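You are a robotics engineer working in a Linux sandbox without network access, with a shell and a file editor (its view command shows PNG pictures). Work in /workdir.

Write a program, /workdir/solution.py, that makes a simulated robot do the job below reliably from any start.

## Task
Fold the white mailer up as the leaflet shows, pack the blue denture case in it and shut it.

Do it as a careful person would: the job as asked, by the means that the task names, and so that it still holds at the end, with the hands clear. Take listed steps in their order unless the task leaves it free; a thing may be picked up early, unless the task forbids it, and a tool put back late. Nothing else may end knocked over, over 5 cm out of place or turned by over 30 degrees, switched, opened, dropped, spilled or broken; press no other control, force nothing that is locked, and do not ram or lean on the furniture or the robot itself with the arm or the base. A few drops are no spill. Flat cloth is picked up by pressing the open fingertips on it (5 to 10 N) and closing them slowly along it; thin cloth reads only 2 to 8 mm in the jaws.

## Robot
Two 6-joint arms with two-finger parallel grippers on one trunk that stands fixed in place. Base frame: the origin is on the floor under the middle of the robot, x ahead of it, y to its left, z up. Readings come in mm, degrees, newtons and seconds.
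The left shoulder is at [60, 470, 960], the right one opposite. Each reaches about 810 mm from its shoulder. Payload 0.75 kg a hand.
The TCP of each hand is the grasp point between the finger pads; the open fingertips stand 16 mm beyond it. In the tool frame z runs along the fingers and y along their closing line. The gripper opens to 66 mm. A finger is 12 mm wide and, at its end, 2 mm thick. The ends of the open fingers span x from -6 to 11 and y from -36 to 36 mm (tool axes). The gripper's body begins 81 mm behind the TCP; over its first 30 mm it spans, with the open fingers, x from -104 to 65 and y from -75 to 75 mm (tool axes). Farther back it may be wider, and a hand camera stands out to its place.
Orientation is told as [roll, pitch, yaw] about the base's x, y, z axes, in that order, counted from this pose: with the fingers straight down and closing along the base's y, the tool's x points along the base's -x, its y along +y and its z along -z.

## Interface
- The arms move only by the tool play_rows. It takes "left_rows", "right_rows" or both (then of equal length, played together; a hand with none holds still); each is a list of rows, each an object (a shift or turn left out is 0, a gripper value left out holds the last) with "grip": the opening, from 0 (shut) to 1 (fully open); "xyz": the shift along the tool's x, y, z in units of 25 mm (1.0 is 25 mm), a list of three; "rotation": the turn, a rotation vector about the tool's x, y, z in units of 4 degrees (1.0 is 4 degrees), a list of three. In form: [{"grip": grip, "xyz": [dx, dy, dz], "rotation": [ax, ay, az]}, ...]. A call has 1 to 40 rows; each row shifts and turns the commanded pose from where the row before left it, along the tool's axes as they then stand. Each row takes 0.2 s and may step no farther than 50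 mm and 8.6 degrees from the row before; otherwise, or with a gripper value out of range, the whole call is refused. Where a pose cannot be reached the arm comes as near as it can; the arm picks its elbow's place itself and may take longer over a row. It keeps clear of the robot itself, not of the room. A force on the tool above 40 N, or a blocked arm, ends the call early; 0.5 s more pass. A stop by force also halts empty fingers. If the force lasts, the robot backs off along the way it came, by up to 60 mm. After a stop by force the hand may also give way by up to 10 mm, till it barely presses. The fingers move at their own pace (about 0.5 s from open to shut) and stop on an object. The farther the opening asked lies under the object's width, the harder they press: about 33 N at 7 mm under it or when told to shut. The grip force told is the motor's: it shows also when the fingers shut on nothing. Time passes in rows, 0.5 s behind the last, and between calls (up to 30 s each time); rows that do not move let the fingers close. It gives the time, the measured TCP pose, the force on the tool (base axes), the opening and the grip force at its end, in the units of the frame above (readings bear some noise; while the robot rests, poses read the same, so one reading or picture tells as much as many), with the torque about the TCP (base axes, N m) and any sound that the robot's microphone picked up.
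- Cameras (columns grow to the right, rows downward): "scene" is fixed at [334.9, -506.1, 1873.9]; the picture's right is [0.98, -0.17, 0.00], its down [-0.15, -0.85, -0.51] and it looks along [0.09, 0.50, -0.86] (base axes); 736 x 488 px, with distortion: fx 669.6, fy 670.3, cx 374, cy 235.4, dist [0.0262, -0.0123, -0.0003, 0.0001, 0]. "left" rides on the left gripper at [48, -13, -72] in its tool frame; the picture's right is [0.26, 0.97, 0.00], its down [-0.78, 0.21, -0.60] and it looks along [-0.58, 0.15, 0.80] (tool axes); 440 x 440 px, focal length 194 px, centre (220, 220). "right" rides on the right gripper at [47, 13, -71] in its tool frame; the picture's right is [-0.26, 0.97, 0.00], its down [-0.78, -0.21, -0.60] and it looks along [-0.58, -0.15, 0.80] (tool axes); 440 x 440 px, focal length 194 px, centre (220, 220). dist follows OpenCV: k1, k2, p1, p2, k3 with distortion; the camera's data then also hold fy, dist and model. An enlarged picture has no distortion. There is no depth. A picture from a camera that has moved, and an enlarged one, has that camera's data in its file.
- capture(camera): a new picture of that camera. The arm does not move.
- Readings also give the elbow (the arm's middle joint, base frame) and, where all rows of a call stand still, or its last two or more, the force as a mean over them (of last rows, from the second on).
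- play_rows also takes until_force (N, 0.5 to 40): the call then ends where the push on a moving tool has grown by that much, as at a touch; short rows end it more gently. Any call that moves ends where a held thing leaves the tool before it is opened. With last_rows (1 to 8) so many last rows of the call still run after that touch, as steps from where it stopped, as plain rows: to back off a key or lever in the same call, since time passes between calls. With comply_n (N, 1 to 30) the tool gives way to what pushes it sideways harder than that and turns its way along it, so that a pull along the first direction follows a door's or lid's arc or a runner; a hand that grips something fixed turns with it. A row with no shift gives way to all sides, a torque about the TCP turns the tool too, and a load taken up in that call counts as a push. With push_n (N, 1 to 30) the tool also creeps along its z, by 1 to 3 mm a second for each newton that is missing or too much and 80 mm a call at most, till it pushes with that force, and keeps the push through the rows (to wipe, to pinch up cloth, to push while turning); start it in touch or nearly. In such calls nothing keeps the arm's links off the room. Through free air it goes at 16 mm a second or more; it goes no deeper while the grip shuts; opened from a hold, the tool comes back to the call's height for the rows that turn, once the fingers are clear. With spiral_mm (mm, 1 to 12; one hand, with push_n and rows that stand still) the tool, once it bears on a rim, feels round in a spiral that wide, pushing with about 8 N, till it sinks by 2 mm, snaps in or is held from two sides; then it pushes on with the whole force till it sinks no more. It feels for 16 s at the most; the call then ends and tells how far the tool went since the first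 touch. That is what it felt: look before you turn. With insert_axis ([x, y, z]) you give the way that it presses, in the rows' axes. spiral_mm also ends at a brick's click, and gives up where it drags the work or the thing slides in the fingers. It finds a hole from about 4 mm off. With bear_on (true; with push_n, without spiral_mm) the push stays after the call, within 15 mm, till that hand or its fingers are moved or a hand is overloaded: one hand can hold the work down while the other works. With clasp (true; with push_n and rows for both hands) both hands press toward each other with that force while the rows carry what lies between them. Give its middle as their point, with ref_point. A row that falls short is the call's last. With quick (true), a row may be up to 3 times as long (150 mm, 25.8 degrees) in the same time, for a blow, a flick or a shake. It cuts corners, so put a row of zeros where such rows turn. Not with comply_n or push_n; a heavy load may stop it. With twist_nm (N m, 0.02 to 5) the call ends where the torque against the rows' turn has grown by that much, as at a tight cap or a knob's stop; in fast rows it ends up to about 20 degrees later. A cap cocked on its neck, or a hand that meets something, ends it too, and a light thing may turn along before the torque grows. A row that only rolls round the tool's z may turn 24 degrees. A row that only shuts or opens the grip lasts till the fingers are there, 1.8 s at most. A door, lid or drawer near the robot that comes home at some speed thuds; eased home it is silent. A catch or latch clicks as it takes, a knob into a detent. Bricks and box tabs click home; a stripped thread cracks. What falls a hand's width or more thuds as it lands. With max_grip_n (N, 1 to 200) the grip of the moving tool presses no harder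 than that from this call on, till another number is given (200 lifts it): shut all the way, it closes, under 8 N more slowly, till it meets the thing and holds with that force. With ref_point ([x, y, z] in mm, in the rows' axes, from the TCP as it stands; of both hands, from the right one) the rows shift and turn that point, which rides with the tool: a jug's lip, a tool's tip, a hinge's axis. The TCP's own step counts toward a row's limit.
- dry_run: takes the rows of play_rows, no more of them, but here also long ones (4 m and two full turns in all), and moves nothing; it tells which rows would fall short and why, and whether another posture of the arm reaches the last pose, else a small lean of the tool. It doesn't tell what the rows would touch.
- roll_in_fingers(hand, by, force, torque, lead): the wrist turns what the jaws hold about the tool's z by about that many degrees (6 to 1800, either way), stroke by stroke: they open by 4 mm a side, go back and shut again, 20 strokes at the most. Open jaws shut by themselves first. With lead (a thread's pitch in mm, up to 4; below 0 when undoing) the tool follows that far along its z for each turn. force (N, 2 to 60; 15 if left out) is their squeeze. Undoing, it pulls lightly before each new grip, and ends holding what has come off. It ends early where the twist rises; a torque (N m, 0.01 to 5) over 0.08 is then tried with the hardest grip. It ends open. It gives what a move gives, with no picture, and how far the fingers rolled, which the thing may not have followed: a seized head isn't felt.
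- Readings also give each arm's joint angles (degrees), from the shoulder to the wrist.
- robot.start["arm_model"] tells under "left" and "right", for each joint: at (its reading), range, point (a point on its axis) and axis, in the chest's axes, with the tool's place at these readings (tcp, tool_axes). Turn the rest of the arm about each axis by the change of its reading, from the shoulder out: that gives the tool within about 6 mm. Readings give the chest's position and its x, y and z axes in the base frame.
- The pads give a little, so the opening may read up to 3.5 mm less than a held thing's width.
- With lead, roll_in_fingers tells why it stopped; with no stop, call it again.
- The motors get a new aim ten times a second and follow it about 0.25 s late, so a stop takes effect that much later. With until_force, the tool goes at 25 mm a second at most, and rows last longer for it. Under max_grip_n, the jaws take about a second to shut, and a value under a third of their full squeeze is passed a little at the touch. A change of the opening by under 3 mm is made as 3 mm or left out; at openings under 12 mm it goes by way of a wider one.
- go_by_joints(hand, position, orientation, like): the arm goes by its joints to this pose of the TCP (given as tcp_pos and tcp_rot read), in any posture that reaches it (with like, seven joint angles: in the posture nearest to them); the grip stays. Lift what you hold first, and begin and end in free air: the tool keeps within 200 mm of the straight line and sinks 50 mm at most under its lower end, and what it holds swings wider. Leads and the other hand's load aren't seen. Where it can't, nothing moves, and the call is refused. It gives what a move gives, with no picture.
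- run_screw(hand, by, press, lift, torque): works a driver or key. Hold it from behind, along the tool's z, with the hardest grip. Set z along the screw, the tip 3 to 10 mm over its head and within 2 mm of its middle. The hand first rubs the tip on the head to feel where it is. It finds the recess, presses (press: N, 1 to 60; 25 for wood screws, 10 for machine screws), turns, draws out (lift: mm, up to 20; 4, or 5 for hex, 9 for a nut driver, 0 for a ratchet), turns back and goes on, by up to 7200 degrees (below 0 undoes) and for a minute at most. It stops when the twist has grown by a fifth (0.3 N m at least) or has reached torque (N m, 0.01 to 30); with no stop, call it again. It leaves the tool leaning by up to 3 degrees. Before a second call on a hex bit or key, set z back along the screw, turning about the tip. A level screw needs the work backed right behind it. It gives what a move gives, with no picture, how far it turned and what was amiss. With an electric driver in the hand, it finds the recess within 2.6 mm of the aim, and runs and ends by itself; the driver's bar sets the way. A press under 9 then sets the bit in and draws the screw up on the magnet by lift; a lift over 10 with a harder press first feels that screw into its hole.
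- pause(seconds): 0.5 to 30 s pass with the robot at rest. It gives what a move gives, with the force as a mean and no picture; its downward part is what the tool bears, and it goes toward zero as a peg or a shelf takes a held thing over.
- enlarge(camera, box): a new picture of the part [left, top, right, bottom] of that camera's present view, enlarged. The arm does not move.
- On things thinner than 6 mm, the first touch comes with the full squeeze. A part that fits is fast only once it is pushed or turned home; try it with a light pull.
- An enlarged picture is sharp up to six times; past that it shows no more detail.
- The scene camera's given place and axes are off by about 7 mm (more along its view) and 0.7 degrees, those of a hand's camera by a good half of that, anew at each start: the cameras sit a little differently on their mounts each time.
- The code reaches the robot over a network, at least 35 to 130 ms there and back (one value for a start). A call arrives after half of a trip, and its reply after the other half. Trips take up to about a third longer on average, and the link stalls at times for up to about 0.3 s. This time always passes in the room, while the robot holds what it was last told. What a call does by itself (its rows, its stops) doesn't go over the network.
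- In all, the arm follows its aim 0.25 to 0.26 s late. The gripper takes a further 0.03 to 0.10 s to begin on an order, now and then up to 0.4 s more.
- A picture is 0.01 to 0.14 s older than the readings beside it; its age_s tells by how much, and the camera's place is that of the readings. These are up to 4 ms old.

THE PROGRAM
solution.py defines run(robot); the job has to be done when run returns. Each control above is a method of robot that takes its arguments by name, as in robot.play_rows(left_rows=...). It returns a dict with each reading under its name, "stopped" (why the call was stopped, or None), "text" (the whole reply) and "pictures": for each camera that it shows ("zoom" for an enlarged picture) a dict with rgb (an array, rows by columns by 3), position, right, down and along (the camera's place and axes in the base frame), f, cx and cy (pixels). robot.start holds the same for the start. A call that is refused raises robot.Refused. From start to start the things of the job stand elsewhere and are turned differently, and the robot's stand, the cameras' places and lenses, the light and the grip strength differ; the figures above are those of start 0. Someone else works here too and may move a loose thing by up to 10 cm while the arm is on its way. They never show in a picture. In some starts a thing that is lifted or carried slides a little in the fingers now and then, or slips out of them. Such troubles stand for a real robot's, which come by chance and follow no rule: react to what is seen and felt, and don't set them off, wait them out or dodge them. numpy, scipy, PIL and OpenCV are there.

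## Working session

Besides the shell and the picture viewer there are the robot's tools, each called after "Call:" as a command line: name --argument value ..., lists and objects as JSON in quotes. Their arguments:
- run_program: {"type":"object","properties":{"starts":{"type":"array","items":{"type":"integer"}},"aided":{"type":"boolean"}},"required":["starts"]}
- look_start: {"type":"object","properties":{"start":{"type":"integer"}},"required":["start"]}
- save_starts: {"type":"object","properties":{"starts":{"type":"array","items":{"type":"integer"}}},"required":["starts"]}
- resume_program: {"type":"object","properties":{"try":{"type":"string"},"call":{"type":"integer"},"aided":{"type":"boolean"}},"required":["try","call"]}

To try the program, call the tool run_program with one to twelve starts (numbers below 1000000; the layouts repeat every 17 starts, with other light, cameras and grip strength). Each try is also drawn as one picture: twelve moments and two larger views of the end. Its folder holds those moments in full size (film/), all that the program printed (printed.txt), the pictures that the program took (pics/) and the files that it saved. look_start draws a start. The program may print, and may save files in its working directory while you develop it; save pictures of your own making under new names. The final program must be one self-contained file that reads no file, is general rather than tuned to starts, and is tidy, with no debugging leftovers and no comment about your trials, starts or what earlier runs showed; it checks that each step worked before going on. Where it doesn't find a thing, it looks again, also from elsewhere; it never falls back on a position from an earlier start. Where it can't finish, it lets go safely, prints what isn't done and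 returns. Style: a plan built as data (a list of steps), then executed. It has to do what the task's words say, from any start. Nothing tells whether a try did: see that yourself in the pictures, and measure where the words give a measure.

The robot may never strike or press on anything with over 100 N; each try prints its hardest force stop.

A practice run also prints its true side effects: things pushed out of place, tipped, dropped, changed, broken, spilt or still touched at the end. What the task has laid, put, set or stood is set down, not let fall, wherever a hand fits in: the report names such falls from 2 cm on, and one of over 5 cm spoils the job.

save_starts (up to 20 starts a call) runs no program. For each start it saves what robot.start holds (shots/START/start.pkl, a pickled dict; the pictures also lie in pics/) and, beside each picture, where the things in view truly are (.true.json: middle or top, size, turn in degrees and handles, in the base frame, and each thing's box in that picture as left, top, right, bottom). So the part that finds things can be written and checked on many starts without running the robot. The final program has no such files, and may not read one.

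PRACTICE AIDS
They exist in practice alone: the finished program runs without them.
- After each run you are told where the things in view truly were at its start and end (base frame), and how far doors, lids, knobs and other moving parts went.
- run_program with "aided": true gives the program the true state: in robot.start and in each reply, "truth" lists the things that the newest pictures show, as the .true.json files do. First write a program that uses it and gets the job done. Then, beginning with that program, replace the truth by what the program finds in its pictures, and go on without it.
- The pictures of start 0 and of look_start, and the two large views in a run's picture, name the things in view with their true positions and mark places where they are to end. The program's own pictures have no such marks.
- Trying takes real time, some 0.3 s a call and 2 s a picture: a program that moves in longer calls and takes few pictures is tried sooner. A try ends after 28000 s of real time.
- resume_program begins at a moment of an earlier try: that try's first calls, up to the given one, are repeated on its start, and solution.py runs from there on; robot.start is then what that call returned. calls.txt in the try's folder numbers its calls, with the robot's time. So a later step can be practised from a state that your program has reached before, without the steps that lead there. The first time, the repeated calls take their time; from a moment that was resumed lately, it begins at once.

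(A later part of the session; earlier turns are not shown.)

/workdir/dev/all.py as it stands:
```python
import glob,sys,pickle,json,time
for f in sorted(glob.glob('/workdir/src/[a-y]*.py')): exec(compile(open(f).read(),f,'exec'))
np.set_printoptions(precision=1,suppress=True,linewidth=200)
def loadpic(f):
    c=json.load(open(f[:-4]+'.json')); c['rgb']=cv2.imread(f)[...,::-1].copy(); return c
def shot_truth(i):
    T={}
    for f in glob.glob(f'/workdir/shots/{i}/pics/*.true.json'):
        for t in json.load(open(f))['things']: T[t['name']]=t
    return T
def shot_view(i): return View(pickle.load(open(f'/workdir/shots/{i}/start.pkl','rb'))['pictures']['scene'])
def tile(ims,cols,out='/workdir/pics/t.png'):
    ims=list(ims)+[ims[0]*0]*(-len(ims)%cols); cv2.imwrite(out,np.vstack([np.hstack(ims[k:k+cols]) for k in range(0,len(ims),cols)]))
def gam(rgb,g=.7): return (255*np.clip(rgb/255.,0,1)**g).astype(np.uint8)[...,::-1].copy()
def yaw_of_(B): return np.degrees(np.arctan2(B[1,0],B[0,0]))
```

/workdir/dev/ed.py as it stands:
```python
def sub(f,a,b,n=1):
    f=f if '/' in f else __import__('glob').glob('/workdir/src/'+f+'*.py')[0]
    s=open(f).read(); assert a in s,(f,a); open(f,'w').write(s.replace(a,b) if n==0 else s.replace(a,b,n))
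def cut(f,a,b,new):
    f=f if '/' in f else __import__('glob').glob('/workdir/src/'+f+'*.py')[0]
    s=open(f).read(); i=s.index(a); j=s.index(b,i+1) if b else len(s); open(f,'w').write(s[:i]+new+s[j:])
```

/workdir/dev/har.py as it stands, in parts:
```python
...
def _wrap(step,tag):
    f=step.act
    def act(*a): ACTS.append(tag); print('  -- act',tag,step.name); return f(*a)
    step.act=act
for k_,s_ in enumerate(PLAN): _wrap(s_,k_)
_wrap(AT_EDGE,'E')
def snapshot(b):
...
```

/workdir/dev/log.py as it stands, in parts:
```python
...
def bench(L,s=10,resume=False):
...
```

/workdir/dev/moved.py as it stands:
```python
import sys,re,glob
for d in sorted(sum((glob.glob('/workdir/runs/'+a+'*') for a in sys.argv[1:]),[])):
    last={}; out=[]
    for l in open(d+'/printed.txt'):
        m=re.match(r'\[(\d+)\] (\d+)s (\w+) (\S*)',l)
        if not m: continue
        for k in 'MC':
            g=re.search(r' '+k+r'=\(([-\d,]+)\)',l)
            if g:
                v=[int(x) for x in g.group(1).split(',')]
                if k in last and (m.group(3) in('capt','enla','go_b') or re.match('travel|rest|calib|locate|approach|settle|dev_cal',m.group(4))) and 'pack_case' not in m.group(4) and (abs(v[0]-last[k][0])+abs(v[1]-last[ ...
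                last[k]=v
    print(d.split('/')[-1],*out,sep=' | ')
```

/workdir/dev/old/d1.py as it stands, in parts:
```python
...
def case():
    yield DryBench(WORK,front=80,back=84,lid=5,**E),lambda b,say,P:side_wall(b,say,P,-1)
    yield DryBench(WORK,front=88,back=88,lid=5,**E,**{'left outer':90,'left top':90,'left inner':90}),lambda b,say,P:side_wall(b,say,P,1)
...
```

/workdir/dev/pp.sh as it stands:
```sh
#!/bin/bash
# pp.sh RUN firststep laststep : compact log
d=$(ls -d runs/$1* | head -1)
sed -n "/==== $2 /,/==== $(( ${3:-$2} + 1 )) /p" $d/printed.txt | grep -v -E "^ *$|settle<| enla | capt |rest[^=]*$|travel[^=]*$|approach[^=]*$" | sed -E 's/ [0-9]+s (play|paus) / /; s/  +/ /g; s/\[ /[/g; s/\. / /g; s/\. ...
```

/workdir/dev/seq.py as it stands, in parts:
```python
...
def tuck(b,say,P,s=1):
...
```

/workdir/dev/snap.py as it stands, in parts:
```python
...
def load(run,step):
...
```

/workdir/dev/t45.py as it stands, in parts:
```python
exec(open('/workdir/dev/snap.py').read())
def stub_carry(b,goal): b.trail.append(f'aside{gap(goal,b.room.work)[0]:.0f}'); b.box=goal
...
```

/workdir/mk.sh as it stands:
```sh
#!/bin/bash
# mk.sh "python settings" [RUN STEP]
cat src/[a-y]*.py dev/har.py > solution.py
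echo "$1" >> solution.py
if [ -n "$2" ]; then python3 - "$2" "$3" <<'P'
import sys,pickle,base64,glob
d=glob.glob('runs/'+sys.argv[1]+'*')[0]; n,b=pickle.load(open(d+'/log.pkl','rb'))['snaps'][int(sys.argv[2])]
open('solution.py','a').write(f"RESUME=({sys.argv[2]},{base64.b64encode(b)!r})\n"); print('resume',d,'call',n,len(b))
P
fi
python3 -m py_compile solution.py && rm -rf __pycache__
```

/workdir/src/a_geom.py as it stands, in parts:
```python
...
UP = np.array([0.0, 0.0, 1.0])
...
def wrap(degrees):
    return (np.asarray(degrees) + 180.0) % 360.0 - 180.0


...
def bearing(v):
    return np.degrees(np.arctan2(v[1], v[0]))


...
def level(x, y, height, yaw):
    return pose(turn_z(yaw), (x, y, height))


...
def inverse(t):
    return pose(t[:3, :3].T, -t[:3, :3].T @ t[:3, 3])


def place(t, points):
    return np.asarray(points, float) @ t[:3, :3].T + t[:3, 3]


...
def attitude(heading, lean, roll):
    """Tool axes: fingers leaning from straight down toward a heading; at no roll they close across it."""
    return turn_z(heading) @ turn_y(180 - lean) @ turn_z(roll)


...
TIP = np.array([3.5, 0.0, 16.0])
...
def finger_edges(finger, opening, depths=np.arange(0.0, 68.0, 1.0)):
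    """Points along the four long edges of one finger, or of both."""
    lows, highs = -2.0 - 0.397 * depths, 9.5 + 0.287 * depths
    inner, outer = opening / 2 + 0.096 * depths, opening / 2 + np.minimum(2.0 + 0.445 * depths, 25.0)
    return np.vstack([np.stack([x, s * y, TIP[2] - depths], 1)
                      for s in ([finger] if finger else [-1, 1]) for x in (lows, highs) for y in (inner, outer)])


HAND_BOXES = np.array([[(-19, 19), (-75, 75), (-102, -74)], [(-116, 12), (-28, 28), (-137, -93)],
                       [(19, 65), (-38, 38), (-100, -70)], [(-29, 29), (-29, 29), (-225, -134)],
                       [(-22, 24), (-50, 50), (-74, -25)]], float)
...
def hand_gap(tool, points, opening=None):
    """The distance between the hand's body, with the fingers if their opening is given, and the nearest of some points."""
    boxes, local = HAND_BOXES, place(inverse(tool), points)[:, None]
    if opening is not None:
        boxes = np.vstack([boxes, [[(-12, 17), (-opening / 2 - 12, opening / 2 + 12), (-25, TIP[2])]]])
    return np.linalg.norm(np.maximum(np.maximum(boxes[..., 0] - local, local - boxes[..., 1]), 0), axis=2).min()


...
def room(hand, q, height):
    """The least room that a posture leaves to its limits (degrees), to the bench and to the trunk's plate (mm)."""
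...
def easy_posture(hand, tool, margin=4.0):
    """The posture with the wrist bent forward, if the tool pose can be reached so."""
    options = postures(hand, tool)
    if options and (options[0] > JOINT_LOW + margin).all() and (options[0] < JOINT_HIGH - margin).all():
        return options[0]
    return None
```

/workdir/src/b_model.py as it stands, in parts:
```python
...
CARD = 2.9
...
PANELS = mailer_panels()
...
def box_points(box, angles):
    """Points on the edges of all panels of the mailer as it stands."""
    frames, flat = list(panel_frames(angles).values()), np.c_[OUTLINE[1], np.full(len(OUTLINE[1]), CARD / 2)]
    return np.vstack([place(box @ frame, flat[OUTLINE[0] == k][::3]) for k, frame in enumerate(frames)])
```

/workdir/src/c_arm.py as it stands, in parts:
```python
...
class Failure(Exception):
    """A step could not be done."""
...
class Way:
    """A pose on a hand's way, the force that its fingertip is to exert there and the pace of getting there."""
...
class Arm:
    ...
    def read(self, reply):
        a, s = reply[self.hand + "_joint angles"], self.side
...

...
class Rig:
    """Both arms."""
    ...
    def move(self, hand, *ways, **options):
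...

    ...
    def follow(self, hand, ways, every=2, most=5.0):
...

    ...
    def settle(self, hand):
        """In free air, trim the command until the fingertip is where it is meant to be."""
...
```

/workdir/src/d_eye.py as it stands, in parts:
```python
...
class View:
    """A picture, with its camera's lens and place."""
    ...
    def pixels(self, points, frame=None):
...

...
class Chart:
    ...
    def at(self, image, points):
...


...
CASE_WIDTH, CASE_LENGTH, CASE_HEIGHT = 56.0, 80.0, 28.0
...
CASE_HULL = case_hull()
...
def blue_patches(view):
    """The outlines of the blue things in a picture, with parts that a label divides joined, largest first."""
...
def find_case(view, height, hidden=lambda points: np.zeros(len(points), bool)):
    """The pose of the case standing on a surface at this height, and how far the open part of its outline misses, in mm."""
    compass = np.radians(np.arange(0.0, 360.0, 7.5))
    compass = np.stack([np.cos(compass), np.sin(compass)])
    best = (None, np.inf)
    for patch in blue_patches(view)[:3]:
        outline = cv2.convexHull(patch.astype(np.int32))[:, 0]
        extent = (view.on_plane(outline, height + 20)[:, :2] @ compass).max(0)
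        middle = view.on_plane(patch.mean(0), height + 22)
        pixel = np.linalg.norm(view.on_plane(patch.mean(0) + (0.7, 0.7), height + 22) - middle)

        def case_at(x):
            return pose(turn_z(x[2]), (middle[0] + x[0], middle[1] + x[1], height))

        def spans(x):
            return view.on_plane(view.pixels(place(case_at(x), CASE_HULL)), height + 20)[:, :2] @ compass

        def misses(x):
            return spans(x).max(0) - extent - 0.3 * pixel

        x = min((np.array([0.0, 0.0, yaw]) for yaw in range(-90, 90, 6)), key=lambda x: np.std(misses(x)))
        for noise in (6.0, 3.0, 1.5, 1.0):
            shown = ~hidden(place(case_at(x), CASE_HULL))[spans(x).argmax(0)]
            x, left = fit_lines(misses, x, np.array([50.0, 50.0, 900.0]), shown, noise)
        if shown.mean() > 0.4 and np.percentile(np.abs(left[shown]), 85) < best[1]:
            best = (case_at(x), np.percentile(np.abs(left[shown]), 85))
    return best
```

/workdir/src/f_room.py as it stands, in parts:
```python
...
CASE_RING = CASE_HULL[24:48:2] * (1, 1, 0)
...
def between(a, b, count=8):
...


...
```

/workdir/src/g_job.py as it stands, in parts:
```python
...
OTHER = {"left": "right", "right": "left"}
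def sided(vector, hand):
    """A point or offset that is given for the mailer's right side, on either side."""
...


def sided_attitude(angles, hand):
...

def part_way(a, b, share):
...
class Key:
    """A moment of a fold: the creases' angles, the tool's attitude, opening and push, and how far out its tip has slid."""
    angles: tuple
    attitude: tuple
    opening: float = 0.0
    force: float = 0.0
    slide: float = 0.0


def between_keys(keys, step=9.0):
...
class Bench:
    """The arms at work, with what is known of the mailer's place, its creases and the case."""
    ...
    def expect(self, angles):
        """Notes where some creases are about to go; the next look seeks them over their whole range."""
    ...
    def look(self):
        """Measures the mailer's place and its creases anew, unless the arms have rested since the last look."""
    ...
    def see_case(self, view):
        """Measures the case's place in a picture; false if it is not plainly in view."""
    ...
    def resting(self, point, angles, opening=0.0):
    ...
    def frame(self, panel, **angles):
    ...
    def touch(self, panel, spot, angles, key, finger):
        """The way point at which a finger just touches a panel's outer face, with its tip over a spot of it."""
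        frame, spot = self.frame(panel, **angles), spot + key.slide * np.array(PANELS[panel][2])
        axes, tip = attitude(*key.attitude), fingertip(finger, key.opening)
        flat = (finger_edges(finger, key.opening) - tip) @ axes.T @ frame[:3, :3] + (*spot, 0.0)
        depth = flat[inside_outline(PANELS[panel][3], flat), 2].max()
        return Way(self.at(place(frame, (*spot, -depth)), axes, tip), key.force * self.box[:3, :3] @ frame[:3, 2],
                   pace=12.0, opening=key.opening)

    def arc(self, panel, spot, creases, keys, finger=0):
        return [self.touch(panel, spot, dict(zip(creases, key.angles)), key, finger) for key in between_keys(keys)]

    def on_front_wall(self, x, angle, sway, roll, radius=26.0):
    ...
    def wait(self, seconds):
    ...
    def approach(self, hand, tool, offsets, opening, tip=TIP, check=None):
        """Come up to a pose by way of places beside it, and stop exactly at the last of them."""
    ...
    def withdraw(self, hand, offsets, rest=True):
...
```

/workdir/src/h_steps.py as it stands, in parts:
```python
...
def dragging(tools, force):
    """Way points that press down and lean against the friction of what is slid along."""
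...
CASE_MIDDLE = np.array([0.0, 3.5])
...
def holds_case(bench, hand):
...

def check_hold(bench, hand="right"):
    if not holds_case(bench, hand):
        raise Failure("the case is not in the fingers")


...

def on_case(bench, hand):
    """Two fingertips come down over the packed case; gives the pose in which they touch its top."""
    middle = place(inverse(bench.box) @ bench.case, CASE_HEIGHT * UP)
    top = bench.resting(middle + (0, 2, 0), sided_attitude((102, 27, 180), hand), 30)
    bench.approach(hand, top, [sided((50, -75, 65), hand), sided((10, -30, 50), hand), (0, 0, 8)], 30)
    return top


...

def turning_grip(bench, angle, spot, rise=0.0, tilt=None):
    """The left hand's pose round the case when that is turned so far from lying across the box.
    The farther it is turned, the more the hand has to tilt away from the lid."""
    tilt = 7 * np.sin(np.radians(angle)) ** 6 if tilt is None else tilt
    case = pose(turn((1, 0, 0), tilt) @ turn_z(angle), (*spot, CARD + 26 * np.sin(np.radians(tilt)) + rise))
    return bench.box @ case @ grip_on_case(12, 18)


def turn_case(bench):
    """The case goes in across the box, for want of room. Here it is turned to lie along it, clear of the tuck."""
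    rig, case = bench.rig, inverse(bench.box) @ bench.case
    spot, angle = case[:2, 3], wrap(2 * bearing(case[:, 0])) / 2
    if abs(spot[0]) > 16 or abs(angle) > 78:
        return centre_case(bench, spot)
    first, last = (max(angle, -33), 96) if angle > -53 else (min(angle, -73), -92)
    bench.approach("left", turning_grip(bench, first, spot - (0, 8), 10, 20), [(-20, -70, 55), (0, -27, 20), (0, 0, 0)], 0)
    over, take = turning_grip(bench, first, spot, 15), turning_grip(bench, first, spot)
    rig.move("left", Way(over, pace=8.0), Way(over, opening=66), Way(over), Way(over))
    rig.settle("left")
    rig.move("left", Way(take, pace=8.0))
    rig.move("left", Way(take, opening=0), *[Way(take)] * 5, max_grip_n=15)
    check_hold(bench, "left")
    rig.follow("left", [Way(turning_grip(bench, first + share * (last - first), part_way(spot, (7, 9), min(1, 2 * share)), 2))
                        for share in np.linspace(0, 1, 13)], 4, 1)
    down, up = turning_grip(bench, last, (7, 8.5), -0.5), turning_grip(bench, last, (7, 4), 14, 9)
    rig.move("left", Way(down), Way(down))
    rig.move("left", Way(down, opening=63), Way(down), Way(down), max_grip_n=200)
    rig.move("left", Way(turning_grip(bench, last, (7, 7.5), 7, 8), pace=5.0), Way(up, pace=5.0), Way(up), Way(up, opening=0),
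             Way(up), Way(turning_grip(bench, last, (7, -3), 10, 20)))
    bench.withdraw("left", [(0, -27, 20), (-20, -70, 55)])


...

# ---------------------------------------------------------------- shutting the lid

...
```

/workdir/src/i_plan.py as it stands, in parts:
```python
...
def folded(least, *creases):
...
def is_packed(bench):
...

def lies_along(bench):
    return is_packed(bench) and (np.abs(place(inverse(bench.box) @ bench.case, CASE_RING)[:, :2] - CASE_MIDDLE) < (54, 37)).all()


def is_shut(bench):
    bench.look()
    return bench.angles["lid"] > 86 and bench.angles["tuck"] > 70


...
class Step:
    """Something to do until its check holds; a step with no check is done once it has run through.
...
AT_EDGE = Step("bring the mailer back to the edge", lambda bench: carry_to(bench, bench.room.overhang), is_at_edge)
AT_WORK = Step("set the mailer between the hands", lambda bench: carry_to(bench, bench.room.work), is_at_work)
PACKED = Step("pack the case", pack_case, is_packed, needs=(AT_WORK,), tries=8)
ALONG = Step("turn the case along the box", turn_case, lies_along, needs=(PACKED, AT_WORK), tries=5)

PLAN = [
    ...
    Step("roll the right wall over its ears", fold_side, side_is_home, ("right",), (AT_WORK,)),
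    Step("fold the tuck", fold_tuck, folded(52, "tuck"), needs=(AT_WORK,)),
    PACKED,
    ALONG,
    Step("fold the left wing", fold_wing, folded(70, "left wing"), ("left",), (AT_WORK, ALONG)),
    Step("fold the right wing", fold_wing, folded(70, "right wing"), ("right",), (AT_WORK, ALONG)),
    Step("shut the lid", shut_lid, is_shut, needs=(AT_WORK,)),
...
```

```bash
cd /workdir && dev/pp.sh 062_start28 16 17 r | cut -c1-170 | head -130
```

```text
==== 16 turn the case along the box at call 539
 track err [-0.2 -0.3] -0.1 {} q0.46 0.5
[543] locate_case<is_packed 
[546] locate_case<is_packed 
[549] locate_case<is_packed 
 track err [-0.2 -0.3] -0.1 {} q0.46 0.5
[555] locate_case<is_packed 
[558] locate_case<is_packed 
[561] locate_case<is_packed 
 track err [-0.2 -0.3] -0.1 {} q0.46 0.5
[567] locate_case<is_packed 
[570] locate_case<is_packed 
[573] locate_case<is_packed 
 track err [-0.2 -0.3] -0.1 {} q0.46 0.5
 -- act 16 turn the case along the box
 track err [-0.2 -0.3] -0.1 {} q0.45 0.5
[581] turn_case l:e[0.4 -1 -0.9] F[-6 -1 1] w66 C=(389,59,757,106,0)
[583] turn_case l:e[0.6 -0.4 0.2] F[-0 -1 2] w66 
[584] turn_case l:e[-0.4 0.8 -1.1] F[-4 -2 4] w55 C=(389,60,757,106,0)
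[585] follow<turn_case l:e[-0.7 -0.4 -0.9] F[-7 -3 1] w55 C=(391,54,759,130,0)
[586] follow<turn_case l:e[-0.3 -0.8 -1.5] F[-7 -2 0] w55 C=(393,47,759,162,2)
[587] follow<turn_case l:e[-0.6 -0.6 0.5] F[-8 -2 1] w55 M=(389,55,741,-67,0) C=(395,47,764,-166,7)
[588] follow<turn_case l:e[0.4 -0.2 -0.1] F[-6 -3 1] w55 lid=-11 M=(391,54,742,-64,0) C=(397,46,763,-157,7)
[589] follow<turn_case l:e[3.1 0.8 -0.5] F[2 -0 -0] w55 M=(392,54,742,-64,0) C=(398,44,762,-157,7)
[590] turn_case l:e[1.8 1.3 0.9] F[-3 -1 3] w55 front=89 lid=-12 M=(391,54,741,-64,0) C=(398,45,761,-157,7)
[591] turn_case l:e[1.3 0.9 0.6] F[-5 -1 3] w63 lid=-14 M=(388,53,741,-64,0) C=(398,45,757,-157,0)
[592] turn_case l:e[2.5 -2.1 0.3] F[8 3 -1] lid=-10 C=(399,45,757,-157,0)
[593] withdraw<turn_case l:e[-1 -0.5 0.9] F[2 1 -0] 
 track err [-0.1 -0.4] 0.6 {} q0.46 0.5
[598] locate_case<is_packed 
[601] locate_case<is_packed 
[604] locate_case<is_packed 
==== 17 fold the left wing at call 606
 track err [-0.1 -0.4] 0.6 {} q0.46 0.5
 -- act 9 set the mailer between the hands
 track err [-0.1 -0.4] 0.5 {} q0.38 1.8
[614] grip<carry_to 
[615] grip<carry_to M=(386,53,742,-63,0) C=(398,46,757,-156,0)
 track err [0.1 -0.3] -0.0 {} q0.40 1.7
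[617] carry<carry_to front=90 M=(384,54,742,-79,0) C=(392,44,757,-172,0)
[618] ungrip<carry_to M=(384,54,741,-79,0)
[619] withdraw<ungrip 
 track err [-0.5 -1.2] 0.5 {} q0.46 0.5
[624] locate_case<is_packed 
[627] locate_case<is_packed 
[630] locate_case<is_packed 
 track err [-0.4 -1.2] 0.5 {} q0.46 0.5
[636] locate_case<is_packed 
[639] locate_case<is_packed 
[642] locate_case<is_packed 
 track err [-0.4 -1.2] 0.5 {} q0.46 0.5
[648] locate_case<is_packed 
[651] locate_case<is_packed 
[654] locate_case<is_packed 
 track err [-0.4 -1.2] 0.5 {} q0.46 0.5
 -- act 16 turn the case along the box
 track err [-0.4 -1.2] 0.5 {} q0.46 0.5
[664] lean<centre_case l:e[1.2 1.1 0.3] F[-4 -1 5] w30 C=(392,43,757,-172,0)
[665] lean<centre_case l:e[0.8 1.2 0.1] F[-1 0 7] w30 
[666] lean<centre_case l:e[0.6 1.6 0 ] F[-1 1 10] w30 
[667] follow<centre_case l:e[-0.7 -4.3 0.6] F[6 4 6] w30 C=(381,47,757,-177,0)
[668] follow<centre_case l:e[0.7 -2.9 -0.1] F[7 3 6] w30 M=(383,54,741,-79,0) C=(381,49,757,-177,0)
[669] follow<centre_case l:e[0.5 -2.4 0.1] F[8 2 6] w30 C=(379,53,757,-178,0)
[670] follow<centre_case l:e[0.1 -2 0.4] F[4 2 5] w30 
[671] withdraw<leave_case l:e[0.4 0.4 0.2] F[6 1 -2] w30 C=(378,54,757,-178,0)
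 track err [-0.3 -0.2] 0.5 {} q0.46 0.6
[676] locate_case<is_packed 
[679] locate_case<is_packed 
[682] locate_case<is_packed 
[685] locate_case<is_packed 
 track err [-0.3 -0.3] 0.5 {} q0.46 0.6
[691] locate_case<is_packed 
[694] locate_case<is_packed 
[697] locate_case<is_packed 
 track err [-0.3 -0.3] 0.5 {} q0.46 0.6
[703] locate_case<is_packed 
[706] locate_case<is_packed 
[709] locate_case<is_packed 
 track err [-0.3 -0.3] 0.5 {} q0.46 0.6
 -- act 16 turn the case along the box
 track err [-0.3 -0.3] 0.5 {} q0.46 0.6
[716] lean<centre_case l:e[0.7 1.1 0.3] F[-3 -1 4] w30 C=(379,53,757,-178,0)
[717] lean<centre_case l:e[0.8 1.1 0.3] F[-2 1 9] w30 
[718] lean<centre_case l:e[0.4 1.4 0 ] F[0 1 13] w30 
[719] follow<centre_case l:e[-3.6 8.6 0.2] F[-3 -2 10] w30 C=(387,58,757,-177,0)
[720] follow<centre_case l:e[-3.8 6.9 0.4] F[-4 -2 12] w30 C=(388,58,757,-177,0)
[721] follow<centre_case l:e[-3.9 4.6 0.4] F[-7 -2 13] w30 
[722] follow<centre_case l:e[-4 4.7 0.1] F[-9 -3 13] w30 C=(388,58,757,-178,0)
[723] withdraw<leave_case l:e[2.8 2.2 0.5] F[5 2 -2] w30 C=(388,57,757,-178,0)
 track err [-0.3 -0.3] 0.5 {} q0.46 0.6
[728] locate_case<is_packed 
[731] locate_case<is_packed 
[734] locate_case<is_packed 
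 track err [-0.2 -0.3] 0.5 {} q0.46 0.6
[740] locate_case<is_packed 
[743] locate_case<is_packed 
[746] locate_case<is_packed 
 track err [-0.2 -0.2] 0.5 {} q0.46 0.7
[752] locate_case<is_packed 
[755] locate_case<is_packed 
[758] locate_case<is_packed 
 track err [-0.2 -0.3] 0.5 {} q0.46 0.6
 -- act 16 turn the case along the box
 track err [-0.2 -0.3] 0.5 {} q0.46 0.6
[766] lean<centre_case l:e[0.5 -0.1 0.3] F[-4 -3 4] w30 
[767] lean<centre_case l:e[0.5 0.2 0.3] F[-3 -1 7] w30 
[768] lean<centre_case l:e[0.2 0.3 0.1] F[-1 1 12] w30 
[769] follow<centre_case l:e[3.6 -5.8 0.4] F[-5 3 11] w30 C=(381,51,757,-177,0)
[770] follow<centre_case l:e[3.5 -5.3 0.2] F[-1 2 10] w30 C=(381,50,757,-177,0)
[771] follow<centre_case l:e[2.6 -4 0.1] F[-1 2 11] w30 
[772] follow<centre_case l:e[2.9 -4.1 0.3] F[0 2 11] w30 
[773] withdraw<leave_case l:e[2.4 2.8 1.9] F[4 2 -2] w30 C=(381,51,757,-177,0)
 track err [-0.3 -0.3] 0.5 {} q0.46 0.7
 -- act 16 turn the case along the box
 track err [-0.2 -0.3] 0.5 {} q0.46 0.6
[782] lean<centre_case l:e[1.7 0.1 0.2] F[-3 -1 4] w30 C=(381,50,757,-177,0)
[783] lean<centre_case l:e[1.4 0.3 -0.1] F[-3 1 9] w30 
[784] lean<centre_case l:e[1.5 0.9 0.1] F[-1 1 13] w30 
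[785] follow<centre_case l:e[-3.4 12.4 0.4] F[2 1 9] w29 M=(385,56,741,-79,0) C=(393,58,757,-177,0)
[786] follow<centre_case l:e[-3.5 9.6 0.2] F[2 2 8] w30 C=(393,59,757,-177,0)
[787] follow<centre_case l:e[-2.8 7.1 0.3] F[2 3 10] w30 C=(392,59,757,-177,0)
[788] follow<centre_case l:e[-2.7 7 0.1] F[4 5 9] w30 
[789] withdraw<leave_case l:e[2.6 0.9 1 ] F[4 1 -3] w30 
 track err [0.5 -0.5] 0.5 {} q0.46 0.6
[794] locate_case<is_packed 
[797] locate_case<is_packed 
[800] locate_case<is_packed 
 track err [0.5 -0.5] 0.5 {} q0.46 0.6
[806] locate_case<is_packed 
[809] locate_case<is_packed 
```

```bash
cd /workdir && cat > dev/t48.py <<'E'
exec(open('/workdir/dev/snap.py').read())
# collect the scene close-ups taken while the case is in the box, with truth
import os
out=[]
for d in sorted(glob.glob('/workdir/runs/06[0-9]_*')):
    D=pickle.load(open(d+'/log.pkl','rb')); fs=[f for f in sorted(glob.glob(d+'/pics/*.png')) if '/000_' not in f]
    caps=[e for e in D['log'] if e['name'] in('capture','enlarge')]
    if len(fs)!=len(caps): print(d,'mismatch',len(fs),len(caps)); continue
    file={e['n']:f for e,f in zip(caps,fs)}; last=None
    for L in D['looks']:
        c=L['case']
        if L['busy'] or not c or not L['true'] or not L['got'] or L['true'][1]['lid']>20 or c['centre'][2]<755.5 or c['centre'][2]>760: continue
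        key=tuple(np.round([*c['centre'],c['yaw'],L['true'][1]['left wing']/10,L['true'][1]['right wing']/10]))
        if key==last: continue
        last=key; e=[x for x in caps if x['n']==L['n']][0]; T={t['name']:t for x in D['log'][:L['n']] for t in x['reply'].get('truth',[])}
        m=T['white mailer']; rel=inverse(level(*m['centre'][:2],740,m['yaw']))@level(*c['centre'][:2],740+CARD,c['yaw'])
        out.append(dict(run=d.split('/')[-1],n=L['n'],file=file[L['n']],frame=L['frame'],box=L['got'][0],angles=L['got'][1],rel=rel))
pickle.dump(out,open('/workdir/dev/inbox.pkl','wb')); print(len(out))
E
OMP_NUM_THREADS=1 python3 dev/t48.py && cat > dev/t49.py <<'E'
exec(open('/workdir/dev/snap.py').read())
S=pickle.load(open('/workdir/dev/inbox.pkl','rb')); ims=[]; res=[]
for s in S:
    v=View(loadpic(s['file'])); v.frame=s['frame']; b=Bench.__new__(Bench); b.box,b.angles,b.case=s['box'],s['angles'],None; b.rig=Rig.__new__(Rig); b.rig.calls=0
    ok=b.see_case(v); true=b.box@s['rel']
    err=None if not ok else np.r_[place(inverse(b.box),b.case[:3,3])[:2]-s['rel'][:2,3],wrap(2*(bearing(b.case[:,0])-bearing(true[:,0])))/2]
    res.append((s['run'],s['n'],err))
    if not ok or np.abs(err).max()>4:
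        im=gam(v.rgb)
        for p in v.pixels(place(true,CASE_HULL[48:])): cv2.circle(im,tuple(int(x) for x in p),1,(0,255,0),-1)
        if ok:
            for p in v.pixels(place(b.case,CASE_HULL[72:])): cv2.circle(im,tuple(int(x) for x in p),1,(0,0,255),-1)
        c=v.pixels(true[:3,3]+20*UP).astype(int); im=cv2.copyMakeBorder(im,200,200,200,200,0)[c[1]+80:c[1]+320,c[0]+75:c[0]+325].copy()
        cv2.putText(im,f"{s['run'][1:3]}/{s['run'][9:]} {s['n']} {err if ok else 'X'}",(2,12),0,.4,(0,0,255)); ims.append(im)
E=np.array([r[2] for r in res if r[2] is not None]); print(len(res),'found',len(E),'mean',E.mean(0),'sd',E.std(0),'max',np.abs(E).max(0),'bad',len(ims))
if ims: tile(ims[::max(1,len(ims)//18)][:18],6)
E
OMP_NUM_THREADS=1 python3 dev/t49.py
```

```text
120
120 found 84 mean [-0.7  0.5  0.6] sd [1.1 0.8 1.9] max [4.5 2.5 5.3] bad 44
```

View /workdir/pics/t.png

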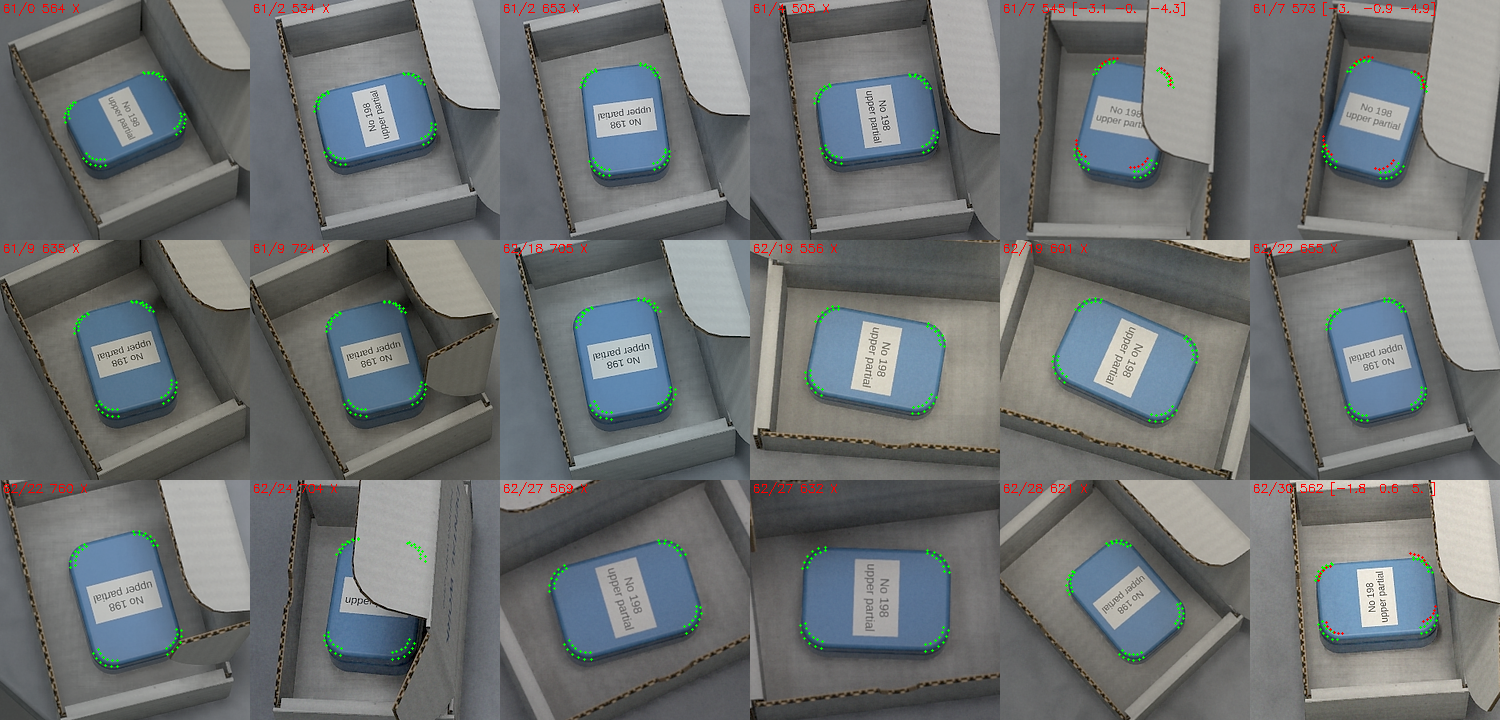

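```bash
cd /workdir && cat > dev/t50.py <<'E'
exec(open('/workdir/dev/snap.py').read())
S=pickle.load(open('/workdir/dev/inbox.pkl','rb')); ims=[]
for s in S:
    if (s['run'],s['n']) not in (('061_start0',564),('061_start2',653),('062_start19',556),('062_start27',569),('062_start28',621),('062_start22',655)): continue
    v=View(loadpic(s['file'])); v.frame=s['frame']; true=s['box']@s['rel']
    P=blue_patches(v); c,miss=find_case(v,true[2,3]); print(s['run'],[len(p) for p in P],miss,None if c is None else (inverse(true)@c)[:2,3],None if c is None else bearing((inverse(true)@c)[:,0]))
    im=gam(v.rgb); im[P[0][:,1],P[0][:,0],2]=255
    for p in v.pixels(place(true,CASE_HULL)): cv2.circle(im,tuple(int(x) for x in p),1,(0,255,0),-1)
    c=v.pixels(true[:3,3]+20*UP).astype(int); ims.append(cv2.resize(cv2.copyMakeBorder(im,200,200,200,200,0)[c[1]+80:c[1]+320,c[0]+75:c[0]+325],None,fx=1.6,fy=1.6))
tile(ims,3)
E
OMP_NUM_THREADS=1 python3 dev/t50.py
```

```text
061_start0 [6328] 3.394036251922852 [-0.4  0.4] -0.034784865547351516
061_start2 [6429] 3.3334723899331906 [0.1 0.1] -179.51746200969922
062_start19 [8662] 3.065159637519057 [-0.1  0.3] -179.64346884029138
062_start22 [6746] 4.031821212120237 [-0.6  0.1] 179.8952268493759
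062_start27 [9788] 3.6562717962471587 [-0.4 -0. ] -179.3951517920182
062_start28 [6313] 3.015280589473801 [-1.1  0.1] 179.78688935129819
```

View /workdir/pics/t.png

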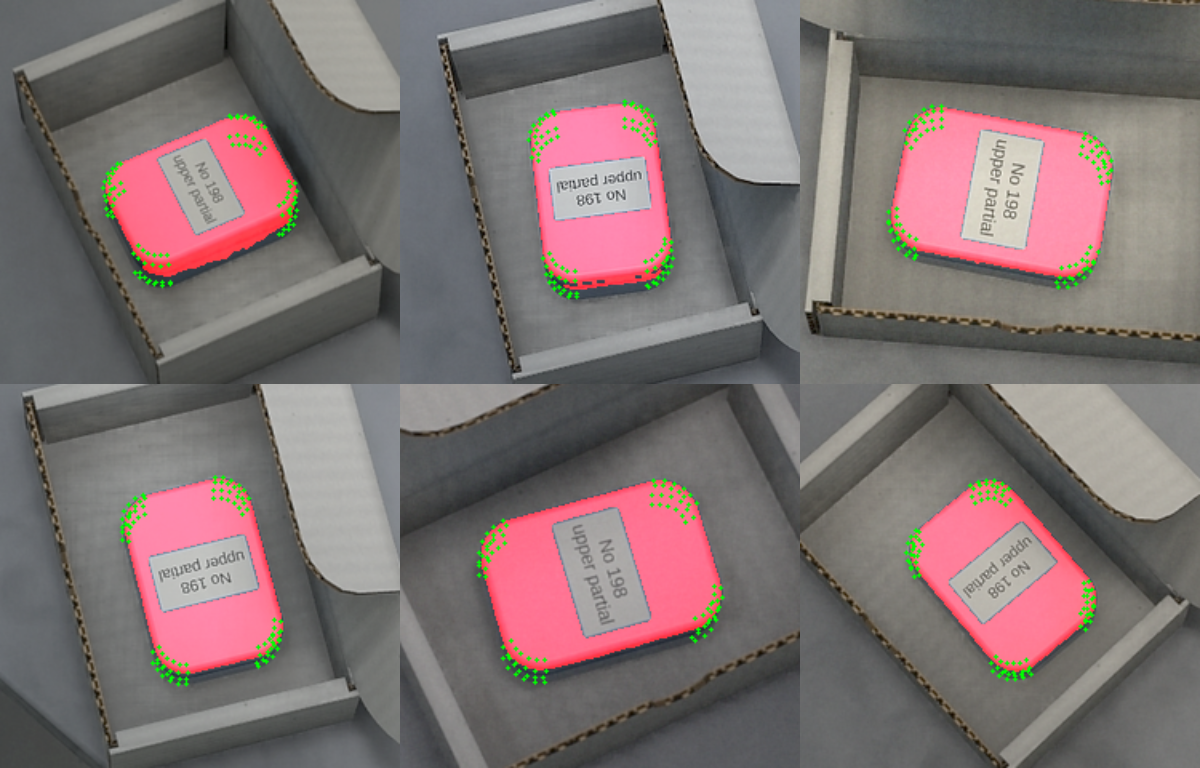

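```bash
cd /workdir && cat > /tmp/e.py <<'E'
exec(open('dev/ed.py').read())
sub('d_','''        if shown.mean() > 0.4 and np.percentile(np.abs(left[shown]), 85) < best[1]:
            best = (case_at(x), np.percentile(np.abs(left[shown]), 85))''','''        in_shade = 4.0 * (CASE_HULL[spans(x).argmax(0), 2] < CASE_HEIGHT / 2)
        left = np.abs(left - np.clip(left, 0.0, in_shade))
        if shown.mean() > 0.4 and np.percentile(left[shown], 85) < best[1]:
            best = (case_at(x), np.percentile(left[shown], 85))''')
E
python3 /tmp/e.py; OMP_NUM_THREADS=1 python3 dev/t49.py
cat > dev/t51.py <<'E'
exec(open('/workdir/dev/snap.py').read())
b=load('062_start27',16)
dense=np.vstack([np.stack(np.meshgrid(*(np.linspace(*span,7) for span in box)),-1).reshape(-1,3) for box in HAND_BOXES])
tall=box_points(b.box,b.angles)
for head,lean,roll,y in ((180,37,180,-22),(180,50,180,-22),(180,58,180,-22),(172,50,0,-16),(165,58,0,-22),(150,55,180,-25),(150,60,0,-25),(160,62,180,-25)):
    axes=attitude(head,lean,roll); ends=(finger_edges(0,30,np.zeros(1))-TIP)@axes.T
    top=b.at((80,y,55)-ends[ends[:,2]<ends[:,2].min()+0.01].mean(0),axes); q=easy_posture('right',top)
    pts=np.vstack([place(top,dense),place(top,finger_edges(0,30))])
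    print((head,lean,roll),'room',None if q is None else round(room('right',q,760)),'box',round(hand_gap(top,tall)),[round(hand_gap(turning_grip(b,a,np.array([5,5])),pts,60)) for a in (-92,-73,-33,-15,0,15,30,45,60,75,96)])
print([ (a,round(hand_gap(turning_grip(b,a,np.array([5,5])),tall))) for a in (-92,-73,-33,-15,0,15,30,45,60,75,96)])
E
OMP_NUM_THREADS=1 python3 dev/t51.py
cat > dev/t52.py <<'E'
import pickle,glob,numpy as np
for d in sorted(glob.glob('/workdir/runs/06[0-9]_*')):
    D=pickle.load(open(d+'/log.pkl','rb')); S=D['snaps']; row=''
    for k in (15,17,18,19):
        if k in S:
            L=[l for l in D['looks'] if l['n']<=S[k][0] and l['true'] and l['got']][-1]
            row+=f" |{k}: lid {L['true'][1]['lid']:.0f}/{L['got'][1]['lid']:.0f} tuck {L['true'][1]['tuck']:.0f}/{L['got'][1]['tuck']:.0f}"
    print(d.split('/')[-1],row)
E
python3 dev/t52.py
```

```text
120 found 118 mean [-0.6  0.4  0.7] sd [1.1 0.8 1.8] max [4.5 2.5 5.3] bad 14
(180, 37, 180) room 29 box 18 [38, 32, 19, 12, 5, 3, 1, 0, 0, 0, 0]
(180, 50, 180) room 18 box 28 [51, 42, 20, 18, 15, 10, 7, 0, 0, 0, 0]
(180, 58, 180) room -4 box 30 [55, 44, 21, 19, 19, 13, 9, 0, 0, 0, 0]
(172, 50, 0) room 30 box 29 [42, 35, 24, 16, 9, 4, 7, 0, 0, 0, 0]
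(165, 58, 0) room 31 box 36 [46, 40, 26, 22, 15, 14, 6, 0, 0, 0, 0]
(150, 55, 180) room 4 box 32 [40, 36, 23, 16, 12, 18, 0, 0, 0, 0, 0]
(150, 60, 0) room 4 box 32 [40, 37, 24, 17, 13, 18, 0, 0, 0, 0, 0]
(160, 62, 180) room -14 box 35 [50, 39, 27, 23, 16, 19, 7, 0, 0, 0, 0]
[(-92, 2), (-73, 1), (-33, 3), (-15, 13), (0, 17), (15, 10), (30, 4), (45, 4), (60, 0), (75, 0), (96, 4)]
060_start12  |15: lid -9/-10 tuck 66/67
060_start14  |15: lid -10/-10 tuck 64/66 |17: lid -10/-11 tuck 64/64 |18: lid -9/-8 tuck 64/64 |19: lid -2/-2 tuck 64/64
060_start3  |15: lid -9/-9 tuck 64/65 |17: lid -9/-10 tuck 64/65 |18: lid -8/-8 tuck 64/65 |19: lid -7/-7 tuck 64/65
060_start8  |15: lid -10/-9 tuck 66/67 |17: lid -10/-10 tuck 64/66 |18: lid -7/-7 tuck 64/65 |19: lid -6/-6 tuck 64/65
061_start0  |15: lid -12/-12 tuck 66/68 |17: lid -12/-12 tuck 66/68 |18: lid -9/-9 tuck 66/68 |19: lid -7/-7 tuck 66/67
061_start1 
061_start2  |15: lid -11/-11 tuck 67/69 |17: lid -11/-11 tuck 67/69 |18: lid -7/-7 tuck 67/69 |19: lid -7/-7 tuck 67/69
061_start4  |15: lid -10/-10 tuck 65/66 |17: lid -10/-11 tuck 65/67 |18: lid -9/-10 tuck 65/67 |19: lid -4/-4 tuck 65/68
061_start5  |15: lid -9/-9 tuck 66/68
061_start6  |15: lid -11/-11 tuck 65/67
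061_start7  |15: lid -10/-10 tuck 65/68
061_start9  |15: lid -10/-10 tuck 66/67 |17: lid -10/-10 tuck 66/67 |18: lid -9/-9 tuck 66/67 |19: lid -4/-4 tuck 66/68
062_start18  |15: lid -10/-10 tuck 65/66 |17: lid -10/-10 tuck 65/66 |18: lid -9/-8 tuck 65/65 |19: lid -6/-6 tuck 65/67
062_start19  |15: lid -11/-11 tuck 66/67 |17: lid -11/-11 tuck 66/67 |18: lid -10/-10 tuck 66/68 |19: lid -8/-8 tuck 66/68
062_start22  |15: lid -10/-10 tuck 63/65 |17: lid -10/-10 tuck 63/64 |18: lid -8/-7 tuck 63/64 |19: lid -7/-7 tuck 63/64
062_start23  |15: lid -10/-10 tuck 65/67 |17: lid -10/-10 tuck 63/65 |18: lid -6/-7 tuck 63/65
062_start24  |15: lid -10/-10 tuck 67/69 |17: lid -10/-10 tuck 67/70 |18: lid -8/-8 tuck 67/70
062_start27  |15: lid -10/-10 tuck 66/67 |17: lid -10/-11 tuck 66/68 |18: lid -9/-9 tuck 66/68 |19: lid -8/-8 tuck 66/67
062_start28  |15: lid -10/-10 tuck 65/67 |17: lid -10/-11 tuck 65/68
062_start29  |15: lid -10/-10 tuck 66/67 |17: lid -10/-10 tuck 64/65 |18: lid -9/-9 tuck 63/65 |19: lid -6/-6 tuck 63/66
062_start30  |15: lid -10/-10 tuck 65/66 |17: lid -10/-10 tuck 65/67 |18: lid -8/-8 tuck 65/66 |19: lid -8/-8 tuck 65/66
062_start33  |15: lid -10/-10 tuck 65/67 |17: lid -10/-10 tuck 65/66 |18: lid -10/-9 tuck 65/67 |19: lid -8/-8 tuck 65/66
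```

```bash
cd /workdir && python3 dev/moved.py 062 | head; cat > /tmp/e.py <<'E'
exec(open('dev/ed.py').read())
sub('g_','''        frame, spot = self.frame(panel, **angles), spot + key.slide * np.array(PANELS[panel][2])
''','''        frame = self.frame(panel, **angles)
''')
sub('g_','''    def arc(self, panel, spot, creases, keys, finger=0):
        return [self.touch(panel, spot, dict(zip(creases, key.angles)), key, finger) for key in between_keys(keys)]
''','''    def arc(self, panel, spot, creases, keys, finger=0, sliding=None):
        """Way points for bending a panel; unless told otherwise, the tip slides away from its crease."""
        sliding = np.array(sliding or PANELS[panel][2])
        return [self.touch(panel, spot + key.slide * sliding, dict(zip(creases, key.angles)), key, finger)
                for key in between_keys(keys)]
''')
sub('g_','and how far out its tip has slid','and how far its tip has slid')
cut('h_','def on_case(bench, hand):','def turning_grip(','''def on_case(bench, hand, opening=30, turned=0.0):
    """Two fingertips come down over the packed case; gives the pose in which they touch its top."""
    middle = place(inverse(bench.box) @ bench.case, CASE_HEIGHT * UP)
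    top = bench.resting(middle + (0, 2, 0), np.add(sided_attitude((102, 27, 180), hand), (turned, 0, 0)), opening)
    bench.approach(hand, top, [sided((50, -75, 65), hand), sided((10, -30, 50), hand), (0, 0, 8)], opening)
    return top


def leave_case(bench, hand):
    bench.withdraw(hand, [(0, 0, 0), (0, 0, 10), sided((10, -30, 40), hand), sided((50, -75, 55), hand)])


def centre_case(bench, spot, askew):
    """The left fingertips drag the case to the middle of the box, and square to it."""
    turned = np.clip(-askew, -24, 24)
    top = on_case(bench, "left", 42, 8 - turned / 2)
    goal = bench.box @ level(*CASE_MIDDLE, 0, turned) @ level(*-spot, 0, 0) @ inverse(bench.box) @ top
    bench.rig.lean("left", top, -8 * UP)
    bench.rig.follow("left", dragging(between(top, goal, 6), 8))
    leave_case(bench, "left")


''')
cut('h_','def turn_case(bench):','# ---------------------------------------------------------------- shutting the lid','''def leave_box(bench, angle, spot):
    """The left fingers let go of the case, and shut above it so as not to wedge between the walls."""
    def at(dy, rise, tilt):
        return turning_grip(bench, angle, np.add(spot, (0, dy)), rise, tilt)

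    rig, down, up = bench.rig, bench.rig.arms["left"].aimed, at(-4.5, 14, 9)
    rig.move("left", Way(down, opening=63), Way(down), Way(down), max_grip_n=200)
    rig.move("left", Way(at(-1, 7, 8), pace=5.0), Way(up, pace=5.0), Way(up), Way(up, opening=0), Way(up), Way(at(-11.5, 10, 20)))
    if rig.arms["left"].width > 2:
        raise Failure("the left fingers have caught on something")
    bench.withdraw("left", [(0, -27, 20), (-20, -70, 55)])


def turn_case(bench):
    """The case goes in across the box, for want of room. Here it is turned to lie along it, clear of the tuck."""
    rig, case = bench.rig, inverse(bench.box) @ bench.case
    spot, angle = case[:2, 3], wrap(2 * bearing(case[:, 0])) / 2
    if not -33 < angle < 50 or abs(spot[0]) > 16:
        return centre_case(bench, spot, angle if -50 < angle < 50 else angle - 90 * np.sign(angle))
    bench.approach("left", turning_grip(bench, angle, spot - (0, 8), 10, 20), [(-20, -70, 55), (0, -27, 20), (0, 0, 0)], 0)
    over, take = turning_grip(bench, angle, spot, 15), turning_grip(bench, angle, spot)
    rig.move("left", Way(over, pace=8.0), Way(over, opening=66), Way(over), Way(over))
    rig.settle("left")
    rig.move("left", Way(take, pace=8.0))
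    rig.move("left", Way(take, opening=0), *[Way(take)] * 5, max_grip_n=15)
    if holds_case(bench, "left"):
        rig.follow("left", [Way(turning_grip(bench, angle + share * (96 - angle), part_way(spot, (7, 9), min(1, 2 * share)), 2))
                            for share in np.linspace(0, 1, 13)], 4, 1)
        angle, spot = 96, (7, 8.5)
        rig.move("left", *[Way(turning_grip(bench, angle, spot, -0.5))] * 2)
    leave_box(bench, angle, spot)


def fold_wing(bench, hand):
    """The push begins low on the wing, or the lid would give way first and jam the wing on the side wall."""
    bench.rig.lean(OTHER[hand], on_case(bench, OTHER[hand]), -20 * UP)
    bench.look()
    wing, spot = hand + " wing", sided((101, 152), hand)
    a, b, c = (sided_attitude(angles, hand) for angles in ((185, 50, 47), (172, 50, 21), (163, 52, 35)))
    keys = [Key((bench.angles[wing] - 7, bench.angles["lid"]), a, 0, 0, -13), Key((42, -2), part_way(a, b, 0.4), 0, 2, -12),
            Key((90, -6), b, 0, 2), Key((146, -18), c, 0, 1.5)]
    ways = bench.arc(wing, spot, [wing, "lid"], keys, sliding=(0, 1))
    bench.approach(hand, ways[0].tool, [sided((70, 10, 40), hand), sided((40, 8, 15), hand), (0, 5, 0)], 0)
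    bench.expect({wing: 86, "lid": -7})
    bench.rig.follow(hand, ways)
    bench.wait(8)
    bench.rig.move(hand, *bench.arc(wing, spot, [wing, "lid"], [Key((146, -18), c), Key((90, -14), b), Key((76, -14), b)]))
    bench.withdraw(hand, [sided((20, 0, 15), hand), sided((70, -10, 50), hand)])
    leave_case(bench, OTHER[hand])


''')
sub('h_','''def check_hold(bench, hand="right"):
    if not holds_case(bench, hand):''','''def check_hold(bench):
    if not holds_case(bench, "right"):''')
cut('i_','def lies_along(bench):','def is_shut','''def lies_within(*half_size):
    def check(bench):
        return is_packed(bench) and (np.abs(place(inverse(bench.box) @ bench.case, CASE_RING)[:, :2] - CASE_MIDDLE) < half_size).all()
    return check


def tuck_is_ready(bench):
    """Folding the tuck also bends the lid back, which the wings need to pass over the side walls."""
    return folded(52, "tuck")(bench) and bench.angles["lid"] < -2


''')
sub('i_','''ALONG = Step("turn the case along the box", turn_case, lies_along, needs=(PACKED, AT_WORK), tries=5)
''','''TUCK = Step("fold the tuck", fold_tuck, tuck_is_ready, needs=(AT_WORK,))
ALONG = Step("turn the case along the box", turn_case, lies_within(56, 38), needs=(PACKED, AT_WORK), tries=6)
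CLEAR_OF_FLAPS = replace(ALONG, check=lies_within(60, 41))
''')
sub('i_','''    Step("fold the tuck", fold_tuck, folded(52, "tuck"), needs=(AT_WORK,)),
''','''    TUCK,
''')
sub('i_','("left",), (AT_WORK, ALONG)),','("left",), (AT_WORK, TUCK, CLEAR_OF_FLAPS)),')
sub('i_','("right",), (AT_WORK, ALONG)),','("right",), (AT_WORK, TUCK, CLEAR_OF_FLAPS)),')
sub('dev/har.py',"_wrap(AT_EDGE,'E')","_wrap(AT_EDGE,'E'); _wrap(CLEAR_OF_FLAPS,'C')")
E
python3 /tmp/e.py && ./mk.sh "USE_TRUTH=False" 062_start23 16
```

```text
062_start18
062_start19
062_start22
062_start23 | 743@1300s rest<attempt M[472,11,836,-68]->[329,465,974,4] | 743@1300s rest<attempt C[436,28,831,-150]->[301,437,967,-76] | 744@1301s jump<attempt M[329,465,974,4]->[274,582,508,38] | 744@1301s jump<attempt C[301,437,967,-76]->[257,592,475,-133] | 745@1302s rest<attempt M[274,582,508,38]->[362,546,1,-49] | 745@1302s rest<attempt C[257,592,475,-133]->[376,519,17,-139]
062_start24 | 489@925s approach<press C[651,-92,754,-106]->[615,-56,754,-105] | 490@926s settle<approach C[615,-56,754,-105]->[607,-48,754,-105]
062_start27
062_start28
062_start29
062_start30
062_start33
resume runs/062_start23 call 539 276361
```

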